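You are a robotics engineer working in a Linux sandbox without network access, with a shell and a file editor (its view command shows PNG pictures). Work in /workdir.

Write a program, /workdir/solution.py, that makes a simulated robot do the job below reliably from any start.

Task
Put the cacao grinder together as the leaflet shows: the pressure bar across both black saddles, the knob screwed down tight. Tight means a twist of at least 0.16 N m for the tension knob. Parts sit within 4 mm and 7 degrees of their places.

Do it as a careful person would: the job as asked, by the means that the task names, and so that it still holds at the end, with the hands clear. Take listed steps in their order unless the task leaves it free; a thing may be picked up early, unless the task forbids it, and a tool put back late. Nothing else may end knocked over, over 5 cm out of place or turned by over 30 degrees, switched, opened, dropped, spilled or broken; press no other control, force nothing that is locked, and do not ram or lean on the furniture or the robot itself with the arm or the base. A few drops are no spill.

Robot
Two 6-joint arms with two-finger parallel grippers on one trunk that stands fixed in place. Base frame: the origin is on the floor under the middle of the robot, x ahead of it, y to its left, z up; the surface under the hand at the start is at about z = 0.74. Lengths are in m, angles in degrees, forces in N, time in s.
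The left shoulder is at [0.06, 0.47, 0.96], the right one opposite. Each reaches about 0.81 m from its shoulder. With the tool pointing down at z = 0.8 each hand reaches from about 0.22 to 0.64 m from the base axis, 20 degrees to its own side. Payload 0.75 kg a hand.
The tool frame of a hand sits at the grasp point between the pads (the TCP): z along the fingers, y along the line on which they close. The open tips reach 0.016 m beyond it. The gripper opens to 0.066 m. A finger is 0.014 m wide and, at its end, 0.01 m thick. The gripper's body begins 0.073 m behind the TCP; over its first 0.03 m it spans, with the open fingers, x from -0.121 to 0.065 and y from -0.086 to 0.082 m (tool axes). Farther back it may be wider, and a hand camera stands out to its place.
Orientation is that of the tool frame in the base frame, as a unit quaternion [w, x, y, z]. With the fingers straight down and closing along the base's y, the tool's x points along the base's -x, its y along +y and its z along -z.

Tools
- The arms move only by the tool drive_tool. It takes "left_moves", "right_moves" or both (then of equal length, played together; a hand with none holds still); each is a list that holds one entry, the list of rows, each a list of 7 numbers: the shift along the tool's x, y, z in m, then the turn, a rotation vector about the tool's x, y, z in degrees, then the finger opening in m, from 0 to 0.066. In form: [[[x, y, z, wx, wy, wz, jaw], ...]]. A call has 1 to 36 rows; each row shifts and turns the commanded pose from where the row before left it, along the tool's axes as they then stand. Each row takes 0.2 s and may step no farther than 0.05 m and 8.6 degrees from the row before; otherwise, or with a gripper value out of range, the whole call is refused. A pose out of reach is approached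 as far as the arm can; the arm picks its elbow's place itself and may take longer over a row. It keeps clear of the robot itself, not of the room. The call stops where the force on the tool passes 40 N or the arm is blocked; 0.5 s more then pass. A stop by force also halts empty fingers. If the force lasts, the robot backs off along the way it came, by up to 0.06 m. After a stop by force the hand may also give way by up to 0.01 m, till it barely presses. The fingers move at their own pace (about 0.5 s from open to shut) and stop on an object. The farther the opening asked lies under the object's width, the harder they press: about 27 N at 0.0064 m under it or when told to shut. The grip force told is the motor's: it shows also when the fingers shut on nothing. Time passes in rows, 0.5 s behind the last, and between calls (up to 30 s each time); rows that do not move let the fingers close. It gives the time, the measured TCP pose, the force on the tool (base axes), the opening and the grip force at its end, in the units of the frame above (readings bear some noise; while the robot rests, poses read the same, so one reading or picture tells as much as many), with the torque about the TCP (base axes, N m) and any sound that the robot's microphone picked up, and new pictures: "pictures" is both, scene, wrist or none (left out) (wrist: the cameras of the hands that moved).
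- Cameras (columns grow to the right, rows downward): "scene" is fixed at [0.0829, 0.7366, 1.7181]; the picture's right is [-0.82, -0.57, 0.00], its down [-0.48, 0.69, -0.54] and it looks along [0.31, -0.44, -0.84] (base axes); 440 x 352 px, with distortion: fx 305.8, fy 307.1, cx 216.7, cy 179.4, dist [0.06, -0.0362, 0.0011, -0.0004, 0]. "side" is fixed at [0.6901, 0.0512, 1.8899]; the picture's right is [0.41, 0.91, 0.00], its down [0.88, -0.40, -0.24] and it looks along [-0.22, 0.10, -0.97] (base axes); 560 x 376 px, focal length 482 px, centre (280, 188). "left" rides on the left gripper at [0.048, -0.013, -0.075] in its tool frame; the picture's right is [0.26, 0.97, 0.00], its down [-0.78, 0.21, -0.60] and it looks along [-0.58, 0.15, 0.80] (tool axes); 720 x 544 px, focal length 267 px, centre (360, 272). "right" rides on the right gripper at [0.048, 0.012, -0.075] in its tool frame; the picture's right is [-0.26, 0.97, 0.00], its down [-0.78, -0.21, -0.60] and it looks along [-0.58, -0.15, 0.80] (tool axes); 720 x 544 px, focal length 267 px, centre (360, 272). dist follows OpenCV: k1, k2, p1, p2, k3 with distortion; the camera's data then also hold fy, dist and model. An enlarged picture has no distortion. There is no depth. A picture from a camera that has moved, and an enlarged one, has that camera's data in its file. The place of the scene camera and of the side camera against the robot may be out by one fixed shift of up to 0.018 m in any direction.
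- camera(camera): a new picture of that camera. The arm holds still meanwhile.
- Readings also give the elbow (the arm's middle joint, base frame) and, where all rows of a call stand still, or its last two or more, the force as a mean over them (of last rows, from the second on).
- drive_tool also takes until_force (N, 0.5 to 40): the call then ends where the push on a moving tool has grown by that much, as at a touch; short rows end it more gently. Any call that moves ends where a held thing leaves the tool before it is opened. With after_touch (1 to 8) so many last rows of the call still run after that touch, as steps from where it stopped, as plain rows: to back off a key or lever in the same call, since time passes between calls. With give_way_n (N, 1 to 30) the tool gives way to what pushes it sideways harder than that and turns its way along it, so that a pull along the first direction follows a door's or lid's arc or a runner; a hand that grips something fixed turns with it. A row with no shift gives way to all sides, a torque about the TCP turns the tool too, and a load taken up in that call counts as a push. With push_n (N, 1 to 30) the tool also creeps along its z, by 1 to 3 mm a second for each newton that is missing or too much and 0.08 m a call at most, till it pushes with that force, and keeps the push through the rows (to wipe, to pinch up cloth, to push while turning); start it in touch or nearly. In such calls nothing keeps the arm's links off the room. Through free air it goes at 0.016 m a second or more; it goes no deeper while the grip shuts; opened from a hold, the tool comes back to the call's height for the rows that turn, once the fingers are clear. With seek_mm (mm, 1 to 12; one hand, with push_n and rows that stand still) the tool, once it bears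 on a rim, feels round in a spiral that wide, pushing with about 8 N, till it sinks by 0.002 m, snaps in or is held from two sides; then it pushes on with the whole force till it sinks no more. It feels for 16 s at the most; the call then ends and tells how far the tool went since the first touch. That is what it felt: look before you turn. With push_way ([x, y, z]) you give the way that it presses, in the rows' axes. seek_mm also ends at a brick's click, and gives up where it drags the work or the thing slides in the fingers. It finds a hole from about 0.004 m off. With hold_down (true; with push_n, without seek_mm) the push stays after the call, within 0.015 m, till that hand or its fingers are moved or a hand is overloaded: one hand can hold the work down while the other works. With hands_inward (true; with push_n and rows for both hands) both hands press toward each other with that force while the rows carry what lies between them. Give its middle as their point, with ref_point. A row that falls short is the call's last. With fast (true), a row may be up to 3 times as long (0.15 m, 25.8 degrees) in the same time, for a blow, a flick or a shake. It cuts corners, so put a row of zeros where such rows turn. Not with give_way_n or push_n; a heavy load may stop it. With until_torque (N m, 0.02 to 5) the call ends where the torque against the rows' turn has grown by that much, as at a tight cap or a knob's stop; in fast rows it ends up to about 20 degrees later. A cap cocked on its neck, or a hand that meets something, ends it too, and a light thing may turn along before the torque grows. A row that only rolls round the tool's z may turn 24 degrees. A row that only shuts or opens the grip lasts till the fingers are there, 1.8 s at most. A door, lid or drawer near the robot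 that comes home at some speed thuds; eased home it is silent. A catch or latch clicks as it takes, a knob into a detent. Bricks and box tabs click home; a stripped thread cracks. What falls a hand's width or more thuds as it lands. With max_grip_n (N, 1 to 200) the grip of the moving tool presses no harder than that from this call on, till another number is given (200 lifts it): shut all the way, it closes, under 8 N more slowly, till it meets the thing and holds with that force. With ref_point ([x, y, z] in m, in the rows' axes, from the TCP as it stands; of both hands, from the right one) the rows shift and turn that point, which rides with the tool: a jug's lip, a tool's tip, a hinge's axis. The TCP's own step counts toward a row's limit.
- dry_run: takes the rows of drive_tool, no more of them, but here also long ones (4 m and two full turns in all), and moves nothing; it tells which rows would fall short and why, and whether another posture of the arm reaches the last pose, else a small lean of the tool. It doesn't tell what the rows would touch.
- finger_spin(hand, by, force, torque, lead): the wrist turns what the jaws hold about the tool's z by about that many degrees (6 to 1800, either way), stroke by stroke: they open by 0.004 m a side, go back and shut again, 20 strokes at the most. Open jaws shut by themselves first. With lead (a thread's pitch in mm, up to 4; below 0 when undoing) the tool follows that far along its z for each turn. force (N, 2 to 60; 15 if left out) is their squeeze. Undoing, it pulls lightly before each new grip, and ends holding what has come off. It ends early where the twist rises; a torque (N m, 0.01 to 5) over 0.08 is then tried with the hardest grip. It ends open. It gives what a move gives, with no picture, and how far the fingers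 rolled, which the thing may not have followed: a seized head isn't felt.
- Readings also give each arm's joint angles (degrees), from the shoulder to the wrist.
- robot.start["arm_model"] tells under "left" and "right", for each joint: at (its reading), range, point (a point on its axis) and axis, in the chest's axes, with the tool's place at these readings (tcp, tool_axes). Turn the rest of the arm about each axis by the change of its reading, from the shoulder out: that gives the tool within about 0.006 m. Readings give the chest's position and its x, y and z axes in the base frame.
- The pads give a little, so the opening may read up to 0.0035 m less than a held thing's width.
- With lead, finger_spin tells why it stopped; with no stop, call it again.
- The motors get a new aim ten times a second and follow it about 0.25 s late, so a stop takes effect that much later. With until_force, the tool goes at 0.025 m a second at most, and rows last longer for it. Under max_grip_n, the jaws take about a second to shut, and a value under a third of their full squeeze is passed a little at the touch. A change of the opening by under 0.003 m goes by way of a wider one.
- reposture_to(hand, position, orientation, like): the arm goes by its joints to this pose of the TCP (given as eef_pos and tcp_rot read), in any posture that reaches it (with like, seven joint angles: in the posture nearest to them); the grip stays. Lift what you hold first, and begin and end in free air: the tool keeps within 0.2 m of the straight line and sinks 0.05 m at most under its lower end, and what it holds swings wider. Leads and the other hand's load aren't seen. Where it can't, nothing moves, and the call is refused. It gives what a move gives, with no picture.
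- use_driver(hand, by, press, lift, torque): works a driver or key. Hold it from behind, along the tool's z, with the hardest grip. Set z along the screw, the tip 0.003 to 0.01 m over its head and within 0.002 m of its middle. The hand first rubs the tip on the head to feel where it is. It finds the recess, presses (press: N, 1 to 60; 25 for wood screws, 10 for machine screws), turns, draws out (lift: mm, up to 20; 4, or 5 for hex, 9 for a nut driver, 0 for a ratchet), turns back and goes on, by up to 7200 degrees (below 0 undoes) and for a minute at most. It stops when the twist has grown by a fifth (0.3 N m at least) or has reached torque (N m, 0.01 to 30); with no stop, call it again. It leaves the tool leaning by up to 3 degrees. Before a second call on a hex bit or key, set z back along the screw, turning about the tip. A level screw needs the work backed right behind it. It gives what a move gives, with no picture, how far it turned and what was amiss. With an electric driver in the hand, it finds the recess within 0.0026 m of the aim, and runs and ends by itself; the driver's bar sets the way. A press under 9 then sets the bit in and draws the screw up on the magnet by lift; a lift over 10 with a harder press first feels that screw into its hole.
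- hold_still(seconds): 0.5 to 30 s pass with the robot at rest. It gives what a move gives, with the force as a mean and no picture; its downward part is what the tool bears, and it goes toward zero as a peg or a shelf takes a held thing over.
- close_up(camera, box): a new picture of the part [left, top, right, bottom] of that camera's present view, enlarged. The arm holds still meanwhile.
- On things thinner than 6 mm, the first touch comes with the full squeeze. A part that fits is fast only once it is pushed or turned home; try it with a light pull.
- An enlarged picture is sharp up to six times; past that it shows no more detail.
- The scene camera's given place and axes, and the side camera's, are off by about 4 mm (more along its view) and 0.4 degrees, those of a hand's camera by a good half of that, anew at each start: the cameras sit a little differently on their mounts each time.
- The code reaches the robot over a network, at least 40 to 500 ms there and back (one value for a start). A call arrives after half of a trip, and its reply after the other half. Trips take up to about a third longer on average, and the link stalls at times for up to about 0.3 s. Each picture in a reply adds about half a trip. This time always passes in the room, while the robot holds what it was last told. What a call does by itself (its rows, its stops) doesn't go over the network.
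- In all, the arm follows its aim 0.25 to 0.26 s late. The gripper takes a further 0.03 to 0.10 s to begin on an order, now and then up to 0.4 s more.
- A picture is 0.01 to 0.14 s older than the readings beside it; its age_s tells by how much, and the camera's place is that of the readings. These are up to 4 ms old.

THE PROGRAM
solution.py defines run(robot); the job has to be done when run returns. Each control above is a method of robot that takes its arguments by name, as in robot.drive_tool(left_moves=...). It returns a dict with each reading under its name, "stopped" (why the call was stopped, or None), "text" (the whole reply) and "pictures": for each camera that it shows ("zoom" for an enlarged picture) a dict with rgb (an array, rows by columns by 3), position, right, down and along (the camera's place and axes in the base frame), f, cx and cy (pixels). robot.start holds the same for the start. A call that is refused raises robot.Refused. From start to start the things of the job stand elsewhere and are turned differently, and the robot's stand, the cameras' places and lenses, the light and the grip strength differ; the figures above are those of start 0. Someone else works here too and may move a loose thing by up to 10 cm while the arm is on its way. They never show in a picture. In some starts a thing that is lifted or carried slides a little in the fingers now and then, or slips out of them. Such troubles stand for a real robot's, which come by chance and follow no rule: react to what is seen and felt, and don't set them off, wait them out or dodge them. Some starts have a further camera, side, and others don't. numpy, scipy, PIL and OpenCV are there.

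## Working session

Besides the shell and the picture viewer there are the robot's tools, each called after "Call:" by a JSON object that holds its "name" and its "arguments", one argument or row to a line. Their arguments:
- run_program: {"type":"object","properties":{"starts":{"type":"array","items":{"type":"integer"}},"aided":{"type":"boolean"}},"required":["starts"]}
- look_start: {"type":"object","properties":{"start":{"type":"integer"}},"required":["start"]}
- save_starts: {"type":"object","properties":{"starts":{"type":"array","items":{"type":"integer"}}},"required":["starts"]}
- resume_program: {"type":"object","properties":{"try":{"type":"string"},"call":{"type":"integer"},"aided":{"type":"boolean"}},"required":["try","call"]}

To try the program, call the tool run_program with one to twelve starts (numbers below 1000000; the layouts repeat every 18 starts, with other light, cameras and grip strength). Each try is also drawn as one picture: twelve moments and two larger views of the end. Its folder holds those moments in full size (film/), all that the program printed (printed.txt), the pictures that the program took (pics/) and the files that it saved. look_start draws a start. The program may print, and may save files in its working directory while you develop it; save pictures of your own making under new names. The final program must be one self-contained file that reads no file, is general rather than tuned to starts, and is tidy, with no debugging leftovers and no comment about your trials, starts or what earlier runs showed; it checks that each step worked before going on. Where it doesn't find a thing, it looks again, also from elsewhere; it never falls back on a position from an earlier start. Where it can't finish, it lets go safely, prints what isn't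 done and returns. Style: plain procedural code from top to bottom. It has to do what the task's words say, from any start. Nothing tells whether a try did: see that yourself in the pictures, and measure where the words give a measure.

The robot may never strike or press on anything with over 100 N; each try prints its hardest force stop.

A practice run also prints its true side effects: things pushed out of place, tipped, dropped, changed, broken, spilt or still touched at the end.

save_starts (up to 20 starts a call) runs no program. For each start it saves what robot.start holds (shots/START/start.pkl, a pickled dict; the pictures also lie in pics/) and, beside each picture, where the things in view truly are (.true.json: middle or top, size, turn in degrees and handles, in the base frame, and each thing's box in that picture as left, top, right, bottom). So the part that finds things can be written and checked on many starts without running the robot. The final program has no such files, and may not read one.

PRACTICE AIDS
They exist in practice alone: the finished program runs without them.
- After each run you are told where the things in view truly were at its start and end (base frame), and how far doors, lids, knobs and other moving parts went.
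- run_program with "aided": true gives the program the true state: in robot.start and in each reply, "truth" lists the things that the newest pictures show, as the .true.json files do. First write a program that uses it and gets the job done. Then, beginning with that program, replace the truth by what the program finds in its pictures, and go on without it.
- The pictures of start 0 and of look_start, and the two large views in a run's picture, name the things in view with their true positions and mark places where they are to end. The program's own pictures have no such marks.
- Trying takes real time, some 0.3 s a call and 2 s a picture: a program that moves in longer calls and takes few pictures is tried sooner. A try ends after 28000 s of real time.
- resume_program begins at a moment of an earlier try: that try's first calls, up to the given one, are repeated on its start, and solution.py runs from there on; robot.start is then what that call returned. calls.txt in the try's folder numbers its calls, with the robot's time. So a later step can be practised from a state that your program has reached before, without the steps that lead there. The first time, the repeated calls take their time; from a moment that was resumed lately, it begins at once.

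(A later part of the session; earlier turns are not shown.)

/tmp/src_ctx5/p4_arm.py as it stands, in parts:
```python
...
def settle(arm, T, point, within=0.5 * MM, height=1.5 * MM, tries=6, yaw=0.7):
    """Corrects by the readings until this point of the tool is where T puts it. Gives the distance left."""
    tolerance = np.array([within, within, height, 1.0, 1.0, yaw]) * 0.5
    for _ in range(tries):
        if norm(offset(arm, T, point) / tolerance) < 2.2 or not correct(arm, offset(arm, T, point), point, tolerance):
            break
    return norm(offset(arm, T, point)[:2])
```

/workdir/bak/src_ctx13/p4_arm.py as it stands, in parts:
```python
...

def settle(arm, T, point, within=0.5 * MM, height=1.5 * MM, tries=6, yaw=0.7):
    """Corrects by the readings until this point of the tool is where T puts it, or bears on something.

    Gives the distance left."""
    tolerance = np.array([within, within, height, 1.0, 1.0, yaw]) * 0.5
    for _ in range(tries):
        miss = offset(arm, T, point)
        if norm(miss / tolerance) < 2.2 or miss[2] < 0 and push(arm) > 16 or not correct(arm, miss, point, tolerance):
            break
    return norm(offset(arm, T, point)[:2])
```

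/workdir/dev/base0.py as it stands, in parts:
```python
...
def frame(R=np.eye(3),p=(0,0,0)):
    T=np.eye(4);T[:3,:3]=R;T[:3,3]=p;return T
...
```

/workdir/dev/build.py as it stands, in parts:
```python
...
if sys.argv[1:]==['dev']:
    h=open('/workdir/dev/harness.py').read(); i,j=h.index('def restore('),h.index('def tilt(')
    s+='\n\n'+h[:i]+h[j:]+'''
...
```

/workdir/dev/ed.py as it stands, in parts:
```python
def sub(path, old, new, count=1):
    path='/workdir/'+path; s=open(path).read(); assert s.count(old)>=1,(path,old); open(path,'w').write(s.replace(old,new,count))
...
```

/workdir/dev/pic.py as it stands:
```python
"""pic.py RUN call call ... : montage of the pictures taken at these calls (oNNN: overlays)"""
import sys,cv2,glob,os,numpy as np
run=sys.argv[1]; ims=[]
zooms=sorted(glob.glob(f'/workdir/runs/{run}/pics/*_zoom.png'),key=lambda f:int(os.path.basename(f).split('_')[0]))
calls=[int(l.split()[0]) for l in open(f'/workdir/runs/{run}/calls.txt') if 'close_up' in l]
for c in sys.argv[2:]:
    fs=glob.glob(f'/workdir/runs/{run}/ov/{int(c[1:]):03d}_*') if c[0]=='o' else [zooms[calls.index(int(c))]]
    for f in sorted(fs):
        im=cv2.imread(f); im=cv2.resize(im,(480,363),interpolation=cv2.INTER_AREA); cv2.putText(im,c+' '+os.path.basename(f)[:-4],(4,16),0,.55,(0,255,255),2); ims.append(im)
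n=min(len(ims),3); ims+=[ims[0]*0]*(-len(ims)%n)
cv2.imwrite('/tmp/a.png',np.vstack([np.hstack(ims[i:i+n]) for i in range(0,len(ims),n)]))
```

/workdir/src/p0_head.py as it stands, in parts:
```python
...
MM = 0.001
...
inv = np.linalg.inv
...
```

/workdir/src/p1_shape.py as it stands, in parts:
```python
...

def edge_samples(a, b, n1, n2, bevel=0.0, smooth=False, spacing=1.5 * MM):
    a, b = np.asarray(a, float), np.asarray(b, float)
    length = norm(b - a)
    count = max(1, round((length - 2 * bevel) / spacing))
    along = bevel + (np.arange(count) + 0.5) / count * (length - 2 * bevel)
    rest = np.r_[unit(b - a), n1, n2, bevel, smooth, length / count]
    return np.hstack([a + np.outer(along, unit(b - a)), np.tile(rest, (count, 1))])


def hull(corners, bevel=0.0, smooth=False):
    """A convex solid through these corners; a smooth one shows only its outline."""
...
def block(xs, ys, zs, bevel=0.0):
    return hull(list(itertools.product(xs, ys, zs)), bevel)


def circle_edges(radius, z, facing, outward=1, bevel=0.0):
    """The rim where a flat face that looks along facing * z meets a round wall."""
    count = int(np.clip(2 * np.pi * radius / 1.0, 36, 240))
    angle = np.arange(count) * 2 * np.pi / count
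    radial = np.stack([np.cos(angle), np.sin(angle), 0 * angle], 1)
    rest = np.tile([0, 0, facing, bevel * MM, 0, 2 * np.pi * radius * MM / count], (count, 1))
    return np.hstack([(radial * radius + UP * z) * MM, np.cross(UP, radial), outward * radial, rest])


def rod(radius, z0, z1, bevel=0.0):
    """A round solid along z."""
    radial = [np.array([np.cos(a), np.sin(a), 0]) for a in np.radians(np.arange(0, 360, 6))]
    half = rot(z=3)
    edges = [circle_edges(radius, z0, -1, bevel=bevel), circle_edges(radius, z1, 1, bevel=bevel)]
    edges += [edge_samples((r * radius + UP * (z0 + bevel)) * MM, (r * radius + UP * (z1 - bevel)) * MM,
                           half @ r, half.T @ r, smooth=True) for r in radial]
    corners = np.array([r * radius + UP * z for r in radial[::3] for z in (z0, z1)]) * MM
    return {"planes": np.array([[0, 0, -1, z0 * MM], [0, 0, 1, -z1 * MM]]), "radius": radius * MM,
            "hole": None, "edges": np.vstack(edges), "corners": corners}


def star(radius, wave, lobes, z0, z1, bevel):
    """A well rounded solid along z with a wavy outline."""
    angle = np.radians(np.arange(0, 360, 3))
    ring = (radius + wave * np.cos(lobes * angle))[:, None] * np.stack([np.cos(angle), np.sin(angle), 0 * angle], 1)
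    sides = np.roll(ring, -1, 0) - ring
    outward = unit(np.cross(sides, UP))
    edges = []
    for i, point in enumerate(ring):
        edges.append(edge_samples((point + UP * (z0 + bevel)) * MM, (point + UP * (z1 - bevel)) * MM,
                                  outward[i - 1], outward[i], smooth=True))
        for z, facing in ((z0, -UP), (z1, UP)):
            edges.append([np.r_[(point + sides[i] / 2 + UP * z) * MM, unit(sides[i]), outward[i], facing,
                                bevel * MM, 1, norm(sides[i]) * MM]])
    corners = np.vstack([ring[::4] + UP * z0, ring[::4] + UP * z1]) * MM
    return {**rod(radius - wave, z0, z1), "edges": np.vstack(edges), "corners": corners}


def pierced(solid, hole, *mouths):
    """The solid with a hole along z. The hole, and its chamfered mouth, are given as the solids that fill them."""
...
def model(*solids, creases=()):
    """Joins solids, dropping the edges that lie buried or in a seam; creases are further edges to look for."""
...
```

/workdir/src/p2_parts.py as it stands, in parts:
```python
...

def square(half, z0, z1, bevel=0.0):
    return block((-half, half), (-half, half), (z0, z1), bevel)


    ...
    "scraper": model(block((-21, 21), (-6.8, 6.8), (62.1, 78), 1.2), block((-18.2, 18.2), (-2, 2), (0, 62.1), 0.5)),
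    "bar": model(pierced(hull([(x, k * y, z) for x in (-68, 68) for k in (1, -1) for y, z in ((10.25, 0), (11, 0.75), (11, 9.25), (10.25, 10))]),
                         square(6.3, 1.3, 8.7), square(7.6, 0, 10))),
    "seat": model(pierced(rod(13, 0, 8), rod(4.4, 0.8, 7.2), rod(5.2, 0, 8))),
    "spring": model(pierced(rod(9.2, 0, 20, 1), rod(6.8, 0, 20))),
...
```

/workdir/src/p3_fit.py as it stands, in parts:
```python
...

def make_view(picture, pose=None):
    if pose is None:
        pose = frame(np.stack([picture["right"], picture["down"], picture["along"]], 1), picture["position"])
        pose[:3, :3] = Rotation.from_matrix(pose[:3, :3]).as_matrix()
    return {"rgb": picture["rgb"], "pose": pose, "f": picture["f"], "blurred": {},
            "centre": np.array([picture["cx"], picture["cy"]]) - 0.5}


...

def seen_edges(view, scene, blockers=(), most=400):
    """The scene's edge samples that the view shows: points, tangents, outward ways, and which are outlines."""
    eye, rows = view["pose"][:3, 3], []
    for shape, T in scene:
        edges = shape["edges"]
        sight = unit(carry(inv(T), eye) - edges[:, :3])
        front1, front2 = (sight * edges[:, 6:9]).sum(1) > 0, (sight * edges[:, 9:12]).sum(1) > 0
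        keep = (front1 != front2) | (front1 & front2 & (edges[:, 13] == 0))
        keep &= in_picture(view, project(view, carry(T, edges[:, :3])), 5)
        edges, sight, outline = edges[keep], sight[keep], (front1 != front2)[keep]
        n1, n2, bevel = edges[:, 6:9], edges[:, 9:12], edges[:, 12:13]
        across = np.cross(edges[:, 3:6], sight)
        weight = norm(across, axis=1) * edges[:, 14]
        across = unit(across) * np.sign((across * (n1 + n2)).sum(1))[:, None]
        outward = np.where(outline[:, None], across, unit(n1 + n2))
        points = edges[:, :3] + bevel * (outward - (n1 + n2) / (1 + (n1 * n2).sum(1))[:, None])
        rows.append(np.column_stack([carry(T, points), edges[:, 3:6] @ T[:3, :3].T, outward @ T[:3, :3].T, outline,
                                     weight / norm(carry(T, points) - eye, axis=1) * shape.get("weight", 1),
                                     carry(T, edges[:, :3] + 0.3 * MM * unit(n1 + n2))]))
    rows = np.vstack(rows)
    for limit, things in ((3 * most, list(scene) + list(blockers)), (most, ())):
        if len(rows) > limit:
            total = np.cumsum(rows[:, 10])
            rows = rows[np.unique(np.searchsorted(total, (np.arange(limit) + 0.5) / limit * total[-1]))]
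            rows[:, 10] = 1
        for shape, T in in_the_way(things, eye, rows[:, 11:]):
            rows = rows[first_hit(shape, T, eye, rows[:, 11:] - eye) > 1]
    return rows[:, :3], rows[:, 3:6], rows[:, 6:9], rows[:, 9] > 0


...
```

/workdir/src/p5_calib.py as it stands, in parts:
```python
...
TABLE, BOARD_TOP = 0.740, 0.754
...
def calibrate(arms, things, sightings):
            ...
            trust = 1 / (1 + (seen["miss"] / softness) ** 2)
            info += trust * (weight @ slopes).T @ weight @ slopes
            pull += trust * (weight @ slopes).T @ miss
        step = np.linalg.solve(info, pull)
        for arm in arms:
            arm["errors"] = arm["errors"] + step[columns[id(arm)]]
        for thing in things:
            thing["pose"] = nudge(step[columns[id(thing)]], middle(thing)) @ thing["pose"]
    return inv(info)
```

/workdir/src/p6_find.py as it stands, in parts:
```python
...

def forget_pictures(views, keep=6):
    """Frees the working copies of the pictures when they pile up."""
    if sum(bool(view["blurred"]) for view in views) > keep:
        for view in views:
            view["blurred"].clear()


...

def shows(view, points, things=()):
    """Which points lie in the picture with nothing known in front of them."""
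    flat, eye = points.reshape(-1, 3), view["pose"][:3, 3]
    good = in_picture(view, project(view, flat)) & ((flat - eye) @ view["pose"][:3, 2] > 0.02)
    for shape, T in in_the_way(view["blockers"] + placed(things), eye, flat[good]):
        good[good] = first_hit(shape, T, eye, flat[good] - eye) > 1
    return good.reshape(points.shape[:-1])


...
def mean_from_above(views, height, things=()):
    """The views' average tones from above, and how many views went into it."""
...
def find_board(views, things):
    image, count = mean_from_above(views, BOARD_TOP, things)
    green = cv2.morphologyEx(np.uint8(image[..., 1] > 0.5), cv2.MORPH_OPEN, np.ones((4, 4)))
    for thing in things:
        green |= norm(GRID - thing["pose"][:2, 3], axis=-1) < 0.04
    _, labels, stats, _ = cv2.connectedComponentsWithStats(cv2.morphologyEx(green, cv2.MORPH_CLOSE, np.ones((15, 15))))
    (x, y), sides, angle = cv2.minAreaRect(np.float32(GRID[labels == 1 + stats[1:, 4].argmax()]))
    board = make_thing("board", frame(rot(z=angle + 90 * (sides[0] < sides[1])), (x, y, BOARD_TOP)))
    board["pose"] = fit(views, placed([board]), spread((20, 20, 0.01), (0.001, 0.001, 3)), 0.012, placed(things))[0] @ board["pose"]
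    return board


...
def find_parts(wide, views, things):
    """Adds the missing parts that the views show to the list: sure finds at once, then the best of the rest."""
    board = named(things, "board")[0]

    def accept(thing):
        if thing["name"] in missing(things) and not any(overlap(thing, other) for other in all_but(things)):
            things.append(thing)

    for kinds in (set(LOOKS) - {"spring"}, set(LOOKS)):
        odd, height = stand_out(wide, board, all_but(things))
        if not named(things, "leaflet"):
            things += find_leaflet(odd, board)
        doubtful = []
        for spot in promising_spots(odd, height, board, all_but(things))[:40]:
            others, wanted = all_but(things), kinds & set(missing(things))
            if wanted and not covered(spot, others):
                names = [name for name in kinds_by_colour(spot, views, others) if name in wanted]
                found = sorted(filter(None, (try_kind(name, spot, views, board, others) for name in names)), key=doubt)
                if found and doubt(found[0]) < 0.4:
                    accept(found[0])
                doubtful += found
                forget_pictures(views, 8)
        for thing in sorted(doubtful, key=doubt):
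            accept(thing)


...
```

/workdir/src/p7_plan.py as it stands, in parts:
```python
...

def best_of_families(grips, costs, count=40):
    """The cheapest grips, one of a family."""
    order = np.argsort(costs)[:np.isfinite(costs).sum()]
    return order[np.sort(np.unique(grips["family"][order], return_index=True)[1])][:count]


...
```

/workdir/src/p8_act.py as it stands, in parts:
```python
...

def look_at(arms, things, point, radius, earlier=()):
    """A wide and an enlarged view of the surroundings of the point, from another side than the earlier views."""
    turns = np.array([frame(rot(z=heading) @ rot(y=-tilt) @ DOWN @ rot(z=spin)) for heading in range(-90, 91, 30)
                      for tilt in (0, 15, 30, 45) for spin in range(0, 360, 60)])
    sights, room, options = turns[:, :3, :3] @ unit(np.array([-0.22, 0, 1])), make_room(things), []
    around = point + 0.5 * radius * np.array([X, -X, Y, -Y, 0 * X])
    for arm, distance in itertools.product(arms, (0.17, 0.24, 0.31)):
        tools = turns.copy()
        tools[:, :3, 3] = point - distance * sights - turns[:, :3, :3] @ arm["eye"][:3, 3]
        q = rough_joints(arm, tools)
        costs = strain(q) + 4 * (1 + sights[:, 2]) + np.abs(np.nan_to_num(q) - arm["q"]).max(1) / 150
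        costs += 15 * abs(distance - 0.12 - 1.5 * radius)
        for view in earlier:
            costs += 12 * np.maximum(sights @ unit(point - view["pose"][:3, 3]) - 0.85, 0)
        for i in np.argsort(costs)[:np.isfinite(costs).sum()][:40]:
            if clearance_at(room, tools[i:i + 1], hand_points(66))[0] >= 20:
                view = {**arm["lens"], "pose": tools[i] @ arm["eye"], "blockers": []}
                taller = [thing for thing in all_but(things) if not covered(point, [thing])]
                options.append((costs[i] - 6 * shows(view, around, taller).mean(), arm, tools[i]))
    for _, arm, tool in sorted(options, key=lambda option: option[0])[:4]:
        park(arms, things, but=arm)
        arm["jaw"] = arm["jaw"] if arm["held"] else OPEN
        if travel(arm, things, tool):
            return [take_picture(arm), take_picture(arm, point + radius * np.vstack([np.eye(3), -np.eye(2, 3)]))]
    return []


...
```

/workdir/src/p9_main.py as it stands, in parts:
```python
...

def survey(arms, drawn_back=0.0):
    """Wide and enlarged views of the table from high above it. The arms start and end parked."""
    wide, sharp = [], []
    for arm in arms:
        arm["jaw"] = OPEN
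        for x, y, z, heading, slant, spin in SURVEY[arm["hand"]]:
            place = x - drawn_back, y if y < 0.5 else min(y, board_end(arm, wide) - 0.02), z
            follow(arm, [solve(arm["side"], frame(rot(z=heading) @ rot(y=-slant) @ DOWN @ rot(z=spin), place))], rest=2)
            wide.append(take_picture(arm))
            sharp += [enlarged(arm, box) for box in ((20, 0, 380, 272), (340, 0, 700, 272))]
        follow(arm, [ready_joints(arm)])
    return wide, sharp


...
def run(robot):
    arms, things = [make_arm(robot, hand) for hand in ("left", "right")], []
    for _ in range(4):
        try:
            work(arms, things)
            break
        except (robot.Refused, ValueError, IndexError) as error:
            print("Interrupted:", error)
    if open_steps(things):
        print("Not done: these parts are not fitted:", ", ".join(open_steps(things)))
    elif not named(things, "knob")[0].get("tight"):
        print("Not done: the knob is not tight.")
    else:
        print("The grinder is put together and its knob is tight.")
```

```bash
cd /workdir && awk -F'[][ ]' '$2>=632 && $2<=650' runs/048_start73/log.txt | cut -c1-190; echo ...; awk -F'[][ ]' '$2>=965 && $2<=1000' runs/048_start89/log.txt | cut -c1-190 | head -40; echo ...;  awk -F'[][ ]' '$2>=735 && $2<=754' runs/048_start89/log.txt | cut -c1-190
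```

```text
[632 974]    vert z 833.2 [ 1.  -0.8  0. ] F [2.7, 3.0, 2.9] w 50.9 lag [ 0.1 -0.7  0.4 -0.  -0.5  0.1]
[632 974]   settle [ 1.  -0.8  0. ] -> [ 1.  -0.8  0. ] [ 0.1 -0.1 -0.1] 0
[633 975]    vert z 818.7 [ 0.2 -0.8  0.8] F [-16.8, -9.7, 4.1] w 50.9 lag [ 0.1 -0.6 -0.2 -0.2 -1.   0.1]
[634 976]   settle [ 0.2 -0.8  2.3] -> [ 0.8 -0.4  0.2] [ 0.1  0.1 -0.1] 1
[636 978]   jaw 0  [(41.8, 8.2), (40.9, 31.4)]
[637 982]    vert z 877.6 [-0.2 -0.3 -1.2] F [-0.1, 0.5, -6.6] w 40.9 lag [ 0.1 -3.4 -0.5 -0.5 -0.4  0.3]
[637 982]  pick None
[639 988]   order moved [ 0.1  0.9 -2.7]
[639 988]   travel right True [ 2.  -1.2  0.8] [ 0.2 -0.4 -0.6] q [35. 46. 85. 55. 39. 81.]
[641 989]   refit scraper [-0.2 -0.6  3.4] [ 0.5 -0.8  0.4] 0.72
[641 989]   hold change (tool axes) [ 1.7  0.1 -2.7] [-0.4  0.5 -0.9] True
[641 989]  over None
[642 990]    vert z 771.2 [ 2.4 -0.4  1.8] F [-10.7, -9.0, 7.6] w 40.9 lag [ 0.2 -0.1 -0.9 -0.3 -0.1  0.5]
[643 991]    vert z 766.2 [3.  0.2 6.6] F [-8.9, -8.4, 11.6] w 40.9 lag [ 0.2  0.4 -0.7  0.  -0.5  0.4]
[644 993]    vert z 765.2 [4.3 1.3 7.6] F [-8.5, -7.7, 14.3] w 40.9 lag [ 0.2  0.7 -0.3 -0.1 -0.7  0.3]
[644 993]   lower [ 4.3  1.2  7.9  0.6 -0.5 -0.1] F [-8.5, -7.7, 14.3]
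[645 994] STOPPED drive_tool stopped in row 1 (right hand): the force on the tool passed its limit at 40 N (the readings are from after the stop); the commanded pose is now the measured one
[646 995]   jaw 69.0 50.4 0.1
[647 997]    vert z 832.9 [ 0.7 -0.8 -0.8] F [-2.4, -0.7, -6.9] w 66.1 lag [ 0.  -2.9 -0.5  0.3 -0.2  0.1]
[648 998]   jaw 66.0 66.1 0.1
...
[966 1501]   jaw 0  [(35.8, 8.1), (34.9, 31.8)]
[967 1504]    vert z 840.4 [ 0.8  2.4 -2.3] F [0.4, 0.2, -6.8] w 34.9 lag [ 0.1 -2.9 -0.6  0.  -0.1  0. ]
[967 1504]  pick None
[969 1510]   order moved [ 0.2 -0.3 -2.7]
[969 1510]   travel left True [0.9 0.4 1.1] [ 0.2 -0.1  0.1] q [ 35.  48.  25.  -1. 107. -64.]
[971 1511]   refit knob [-0.6 -0.4 -2. ] [-0.1  0.  -0. ] 0.86
[971 1511]   hold change (tool axes) [-0.5 -0.5  2. ] [ 0.  -0.1  0. ] True
[973 1512]   carrier base [-0.6 -0.2 -0.3] [-0.  0. -0.] True
[973 1512]  over None
[974 1514]    vert z 1000.3 [1.2 0.4 3.5] F [20.8, -14.9, 7.1] w 34.9 lag [-0.1 -3.   0.1  0.2 -0.2  0. ]
[975 1517]    vert z 995.3 [-0.4  0.3  0.7] F [19.0, -14.0, 4.9] w 34.9 lag [-0.1 -2.7 -0.5 -0.1  0.   0. ]
[975 1517]   settle [-0.4  0.2  0.7] -> [-0.4  0.2  0.7] [-0.1 -0.  -0. ] 0
[976 1520]    vert z 990.3 [ 0.2 -0.2  0.2] F [21.0, -15.4, 6.6] w 34.9 lag [-0.2 -3.4  0.7  0.1 -0.8 -0. ]
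[976 1520]   lower [ 0.2 -0.2  0.2  0.2  0.1  0. ] F [21.0, -15.4, 6.6]
[977 1521]    vert z 983.3 [ 0.4 -0.1  7.2] F [17.0, -12.1, 8.7] w 34.9 lag [-0.1 -3.4  2.1 -0.  -1.8 -0. ]
[978 1525]   stroke 0 -222 True T [0.04, 0.57, 0.13] F [15.4, -12.5, 15.1] q6 -174 at [ -1.3  -2.3 227.8] tilt 0
[981 1534] STOPPED drive_tool stopped in row 18 (left hand): the force on the tool passed its limit at 40 N (the readings are from after the stop); the commanded pose is now the measured one
[982 1535]    vert z 994.8 [-0.1  0.9 -6.6] F [6.4, -5.3, 1.2] w 35.6 lag [-0.1 -1.4 -0.4 -0.1  0.1 -0. ]
[983 1537]    vert z 998.8 [-0.5 -0.1 -9.4] F [-19.9, 11.8, -9.4] w 34.9 lag [-0.3 -0.7 -1.3  0.4  0.4 -0.1]
[984 1538]  THREAD True
[985 1540]   jaw 64.0 64.2 0.1
[986 1540]    vert z 989.6 [ 0.1 -0.2  0.2] F [-8.0, 4.4, -3.7] w 64.2 lag [-0.1 -1.4 -0.4 -0.1  0.  -0. ]
[987 1542]   jaw 66.0 64.2 0.0
[990 1555]   travel left True [  2.3   1.4 -12.6] [0.6 0.9 0.3] q [ 34.  48.  27.  -0. 107. 119.]
[992 1556]   refit knob [ 0.4 -0.7  0.4] [-0.1  0.2  0. ] 0.85
[993 1558]    vert z 988.9 [1.5 2.  2.1] F [23.2, -14.9, 5.6] w 64.2 lag [ 0.1 -2.9  0.3 -0.  -0.4 -0.1]
[996 1561]   settle [1.5 2.  2.1] -> [-1.8 -0.2  0.8] [ 0.2  0.2 -0.2] 3
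[996 1561]  knob truly [511, 160, 974, 0, 148.0]
[997 1562]   jaw 0 35.0 32.8
[998 1572]   stroke 0 -234 True T [0.19, 0.66, 0.05] F [16.3, -12.7, 13.0] q6 -114 at [  0.9  -0.7 226.5] tilt 0
[998 1572]  tight False [0.03, 0.05]
[999 1574]   jaw 64.0 64.0 0.2
[1000 1575]    vert z 1012.1 [ 1.6  0.  -5. ] F [-18.6, 12.3, -7.3] w 64.0 lag [-0.  -0.5 -0.8  0.1  0.4  0. ]
...
[739 1156]   crept [ 0.4 -0.6  2.4]
[741 1160]   travel left True [ 0.8  0.5 -6.7] [0.3 0.1 0.4] q [ 66.  41.  47.  -2.  78. 129.]
[743 1161]   crept [-0.1  0.3  0.6]
[745 1162]   look_at [ 359. -108.  754.] 120 2
[747 1168]   travel left True [ 1.6  0.4 -3. ] [0.1 0.3 0.4] q [ -0. -22. 105.  -0.  97.   0.]
[749 1173]   travel right True [ 0.1 -1.8  4.4] [ 0.  -0.2 -0.3] q [ 37.   8.  99.  13.  66. -58.]
[753 1176]   look_at [ 359. -108.  754.] 120 2
[753 1176] FOUND ['bar [ 319 -163] 0.67'] missing []
[753 1176] TROUBLE bar missed  [316, -163, 759, 0, -89.0]
[753 1176] PLAN bar left 5.1 final tilt -45 -45 w 22 from [ 319. -163.  759.] to [514. 162. 913.] cpu 226
```

```bash
cd /workdir && awk -F'[][ ]' '$2>=622 && $2<=660' runs/048_start73/log.txt | grep -E "PLAN|DONE|lying" | cut -c1-190; ls runs/048_start73/ov | grep -E "^6[3-5]"; python dev/pic.py 048_start73 o641 o650 2>&1 | tail -1
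```

```text
[625 957] DONE scraper  seated [372, 151, 881, 0, 8.0]
[625 957] PLAN scraper right 18.2 relay tilt -45 41 w 42 from [ 673. -113.  779.] to [467. -35. 763.] cpu 225
[631 972]   lying scraper [1.6 0.6 0. ] [-0.   0.  -0.7] vs flat [0.5 0.2 0. ] [ 0. -0. -0.] 0.77
[652 1000]   lying scraper [ 4.3  2.2 -4. ] [-0.   0.  -0.4] vs flat [-0.1  0.3  0. ] [ 0. -0.  0.] 0.73
[652 1000] DONE scraper   [465, -30, 759, 85, -180.0]
[652 1000] PLAN scraper right 8.4 relay tilt 11 11 w 42 from [471. -33. 759.] to [465. -95. 759.] cpu 229
[656 1007]   lying scraper [-0.6 -0.1  0. ] [0.  0.  0.2] vs flat [-0.1  0.   0. ] [ 0. -0. -0.] 0.79
631_54_lying_scraper.jpg
641_55_hold_scraper.jpg
652_56_lying_scraper.jpg
656_57_lying_scraper.jpg
```

View /tmp/a.png

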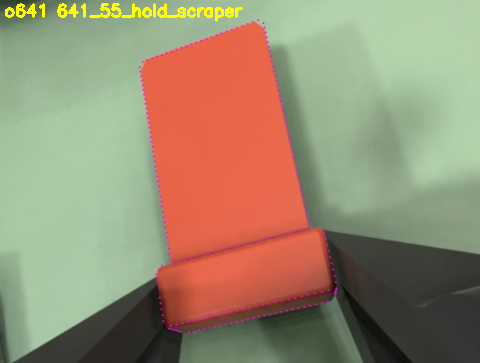

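```bash
cd /workdir && cat > dev/lint.py <<'EOF'
import ast,glob,re,collections
s=''.join(open(f).read() for f in sorted(glob.glob('/workdir/src/p*.py'))); t=ast.parse(s)
loads=collections.Counter(n.id for n in ast.walk(t) if isinstance(n,ast.Name) and isinstance(n.ctx,ast.Load))
tops=[]
for n in t.body:
    if isinstance(n,ast.FunctionDef): tops.append(n.name)
    if isinstance(n,ast.Assign): tops+=[x.id for tg in n.targets for x in ast.walk(tg) if isinstance(x,ast.Name)]
print('unused top',[x for x in tops if not loads[x]],'dupes',[x for x,c in collections.Counter(tops).items() if c>1])
calls=collections.defaultdict(list)
for n in ast.walk(t):
    if isinstance(n,ast.Call) and isinstance(n.func,ast.Name): calls[n.func.id].append(n)
for f in ast.walk(t):
    if isinstance(f,ast.FunctionDef):
        L={n.id for n in ast.walk(f) if isinstance(n,ast.Name) and isinstance(n.ctx,ast.Load)}
        S={n.id for n in ast.walk(f) if isinstance(n,ast.Name) and isinstance(n.ctx,ast.Store)}|{a.arg for a in f.args.args}
        if S-L-{'_'}: print('unused local',f.name,S-L-{'_'})
        sh=[x for x in S if x in tops]
        if sh: print('shadows',f.name,sh)
        A=f.args.args; D=f.args.defaults
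        for i,a in enumerate(A[len(A)-len(D):],len(A)-len(D)):
            given=[len(c.args)>i or any(k.arg==a.arg for k in c.keywords) or any(isinstance(x,ast.Starred) for x in c.args) for c in calls[f.name]]
            if given and not any(given): print('default never given',f.name,a.arg)
            if given and all(given): print('default never used',f.name,a.arg)
keys=collections.Counter(re.findall(r'"([a-z][a-z _]+)"',s)); print('keys once',[k for k,c in keys.items() if c==1])
print('long',[(i+1,len(l)) for i,l in enumerate(s.split('\n')) if len(l)>130])
EOF
python dev/lint.py; cut -c1-200 /tmp/syn.txt | tail -n +30
```

```text
unused top ['run'] dupes []
shadows edge_samples ['smooth']
default never used edge_samples smooth
default never given edge_samples spacing
shadows hull ['smooth']
default never given circle_edges outward
default never used circle_edges bevel
shadows model ['middle']
shadows first_hit ['offset']
default never given square bevel
shadows cradle_shape ['foot']
default never given make_view pose
default never used seen_edges blockers
default never used seen_edges most
shadows fit ['placed']
shadows slide_search ['middle', 'cells']
default never used settle within
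default never used settle height
default never used forget_pictures keep
default never used shows things
unused local find_board {'count'}
shadows make_room ['clearance']
shadows hold_costs ['order']
shadows best_of_families ['order']
default never given best_of_families count
default never used look_at earlier
default never used survey drawn_back
shadows make_way ['in_the_way']
keys once ['down', 'along', 'position', 'cx', 'cy', 'stopped', 'ij', 'stable', 'zoom', 'not carried', 'jammed', 'not tight', 'not found', 'out of reach']
long [(253, 145), (962, 132), (1335, 132), (1336, 133), (1457, 131), (1508, 132), (1693, 134), (1706, 140), (1923, 136), (2137, 131), (2516, 139)]
31 ok [568. 242.] 93s CLEAR runner l6 23/23 PULL [-45.   0.] scr r34 -26/-26
```

```bash
cd /workdir && cat > /tmp/e3.py <<'EOF'
import sys,re; sys.path.insert(0,'/workdir/dev')
from ed import *
import ast
def rename(path,func,old,new):
    p='/workdir/'+path; s=open(p).read(); t=ast.parse(s); f=next(n for n in t.body if isinstance(n,ast.FunctionDef) and n.name==func)
    L=s.split('\n'); hits=[(n.lineno,n.col_offset) for n in ast.walk(f) if isinstance(n,ast.Name) and n.id==old]
    for l,c in sorted(hits,reverse=True): L[l-1]=L[l-1][:c]+new+L[l-1][c+len(old):]
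    open(p,'w').write('\n'.join(L))
rename('src/p1_shape.py','model','middle','centre')
rename('src/p1_shape.py','first_hit','offset','sight')
rename('src/p2_parts.py','cradle_shape','foot','sole')
rename('src/p3_fit.py','fit','placed','moved')
rename('src/p3_fit.py','slide_search','middle','centre')
rename('src/p3_fit.py','slide_search','cells','spots')
rename('src/p7_plan.py','make_room','clearance','margin')
rename('src/p7_plan.py','hold_costs','order','ranking')
rename('src/p7_plan.py','best_of_families','order','ranking')
rename('src/p9_main.py','make_way','in_the_way','barring')
s=open('/workdir/src/p6_find.py').read(); s=re.sub(r'\bsmooth\(','soften(',s); open('/workdir/src/p6_find.py','w').write(s)
sub('src/p1_shape.py','def edge_samples(a, b, n1, n2, bevel=0.0, smooth=False, spacing=1.5 * MM):','def edge_samples(a, b, n1, n2, bevel=0.0, smooth=True):')
sub('src/p1_shape.py','/ spacing))','/ (1.5 * MM)))')
sub('src/p1_shape.py','half @ r, half.T @ r, smooth=True) for r in radial]','half @ r, half.T @ r) for r in radial]')
sub('src/p1_shape.py','outward[i - 1], outward[i], smooth=True))','outward[i - 1], outward[i]))')
sub('src/p1_shape.py','def circle_edges(radius, z, facing, outward=1, bevel=0.0):','def circle_edges(radius, z, facing, bevel):')
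sub('src/p1_shape.py','outward * radial, rest]','radial, rest]')
sub('src/p1_shape.py','circle_edges(radius, z0, -1, bevel=bevel), circle_edges(radius, z1, 1, bevel=bevel)','circle_edges(radius, z0, -1, bevel), circle_edges(radius, z1, 1, bevel)')
sub('src/p1_shape.py','2 * np.pi * radius / 1.0,','2 * np.pi * radius,')
sub('src/p2_parts.py','''def square(half, z0, z1, bevel=0.0):
    return block((-half, half), (-half, half), (z0, z1), bevel)''','''def square(half, z0, z1):
    return block((-half, half), (-half, half), (z0, z1))''')
sub('src/p2_parts.py','''    "bar": model(pierced(hull([(x, k * y, z) for x in (-68, 68) for k in (1, -1) for y, z in ((10.25, 0), (11, 0.75), (11, 9.25), (10.25, 10))]),
''','''    "bar": model(pierced(hull([(x, k * y, z) for x in (-68, 68) for k in (1, -1)
                               for y, z in ((10.25, 0), (11, 0.75), (11, 9.25), (10.25, 10))]),
''')
sub('src/p3_fit.py','''def make_view(picture, pose=None):
    if pose is None:
        pose = frame(np.stack([picture["right"], picture["down"], picture["along"]], 1), picture["position"])
        pose[:3, :3] = Rotation.from_matrix(pose[:3, :3]).as_matrix()
''','''def make_view(picture):
    pose = frame(np.stack([picture["right"], picture["down"], picture["along"]], 1), picture["position"])
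    pose[:3, :3] = Rotation.from_matrix(pose[:3, :3]).as_matrix()
''')
sub('src/p3_fit.py','def seen_edges(view, scene, blockers=(), most=400):','def seen_edges(view, scene, blockers, most):')
sub('src/p3_fit.py',' * shape.get("weight", 1),',',')
sub('src/p4_arm.py','def settle(arm, T, point, within=0.5 * MM, height=1.5 * MM,','def settle(arm, T, point, within, height,')
sub('src/p5_calib.py','    return inv(info)\n','')
sub('src/p6_find.py','def forget_pictures(views, keep=6):','def forget_pictures(views):')
sub('src/p6_find.py','for view in views) > keep:','for view in views) > 8:')
sub('src/p6_find.py','forget_pictures(views, 8)','forget_pictures(views)')
sub('src/p6_find.py','def shows(view, points, things=()):','def shows(view, points, things):')
sub('src/p6_find.py','    image, count = mean_from_above(views, BOARD_TOP, things)\n','    image = mean_from_above(views, BOARD_TOP, things)[0]\n')
sub('src/p7_plan.py','def best_of_families(grips, costs, count=40):','def best_of_families(grips, costs):')
sub('src/p7_plan.py','"""The cheapest grips, one of a family."""','"""The forty cheapest grips, one of a family."""')
sub('src/p7_plan.py','return_index=True)[1])][:count]','return_index=True)[1])][:40]')
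sub('src/p8_act.py','def look_at(arms, things, point, radius, earlier=()):','def look_at(arms, things, point, radius, earlier):')
sub('src/p9_main.py','def survey(arms, drawn_back=0.0):','def survey(arms, drawn_back):')
sub('src/p9_main.py','except (robot.Refused, ValueError, IndexError) as error:','except Exception as error:')
EOF
python /tmp/e3.py; python dev/lint.py; python dev/build.py >/dev/null; awk 'length>130{print FILENAME":"FNR": "$0}' src/*.py; grep -n "soften\|smooth" src/p6_find.py | head -3; pgrep -af g2.py | head -2 | cut -c1-80
```

```text
unused top ['run'] dupes []
keys once ['down', 'along', 'position', 'cx', 'cy', 'stopped', 'ij', 'stable', 'zoom', 'not carried', 'jammed', 'not tight', 'not found', 'out of reach']
long [(961, 132), (1334, 132), (1335, 133), (1456, 131), (1507, 132), (1692, 134), (1705, 140), (1922, 136), (2136, 131), (2515, 139)]
src/p6_find.py:130:     board["pose"] = fit(views, placed([board]), spread((20, 20, 0.01), (0.001, 0.001, 3)), 0.012, placed(things))[0] @ board["pose"]
src/p7_plan.py:84:         parts += [(points, side / 2) for points in (fine[fine[:, 2] > 0], coarse[coarse[:, 2] <= 0], finger(side, 0)[0]["corners"])]
src/p7_plan.py:85:     return np.float32(np.vstack([points for points, _ in parts])), np.concatenate([[share] * len(points) for points, share in parts])
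src/p7_plan.py:206:         costs = np.array([np.maximum(strain(q), strain(rough_joints(arm, shift(z=lift) @ tools))) for arm, q in zip(arms, joints)])
src/p7_plan.py:257:                 if good[i] and (not chosen or norm(spots[chosen] - spots[i], axis=1).min() > (0.025 if name == "cradle" else 0.05)):
src/p7_plan.py:442:                 best = min(best, (cost + hardship(arms, later, parts), (later, hit, tools[pulls.argmin()])), key=lambda pair: pair[0])
src/p7_plan.py:455:     return (np.array([frame(p=point) for point in points]).reshape(-1, 1, 4, 4) @ turns @ [frame(p=-tip) for tip in tips]).reshape(-1, 4, 4)
src/p8_act.py:183:         starts += [slide @ turned for _, slide in slide_search(views[0], [(shape, turned @ T) for shape, T in scene], 8 * MM, blockers)]
src/p8_act.py:397:     return carry(arm["hold"] @ inv(target), np.r_[carry(target, shape["middle"])[:2], carry(target, shape["corners"])[:, 2].min()])
src/p9_main.py:114:     for view, yaw in itertools.product(views, range(-40, 41, 10) if thing["name"] == "base" else range(0, RESTS[thing["name"]][0][1], 10)):
82:def soften(image, sigma):
108:    near = soften(green > 0.5, 0.08) > 0.15
110:    around = [np.roll(soften(light, 0.006), (round(0.088 / CELL * np.cos(a)), round(0.088 / CELL * np.sin(a))), (0, 1))
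```

```bash
cd /workdir; pkill -f g2.py; python dev/lint.py; wc -l src/*.py; ls bak; ls runs | tail -8
```

```text
unused top ['run'] dupes []
keys once ['down', 'along', 'position', 'cx', 'cy', 'stopped', 'ij', 'stable', 'zoom', 'not carried', 'jammed', 'not tight', 'not found', 'out of reach']
long [(961, 132), (1334, 132), (1335, 133), (1456, 131), (1507, 132), (1692, 134), (1705, 140), (1922, 136), (2136, 131), (2515, 139)]
    62 src/p0_head.py
   138 src/p1_shape.py
    65 src/p2_parts.py
   215 src/p3_fit.py
   239 src/p4_arm.py
   112 src/p5_calib.py
   419 src/p6_find.py
   489 src/p7_plan.py
   662 src/p8_act.py
   296 src/p9_main.py
  2697 total
src_ctx10
src_ctx11
src_ctx12
src_ctx13
src_ctx7
src_ctx8
src_ctx9
047_start83
047_start84
047_start85
048_start72
048_start73
048_start87
048_start88
048_start89
```

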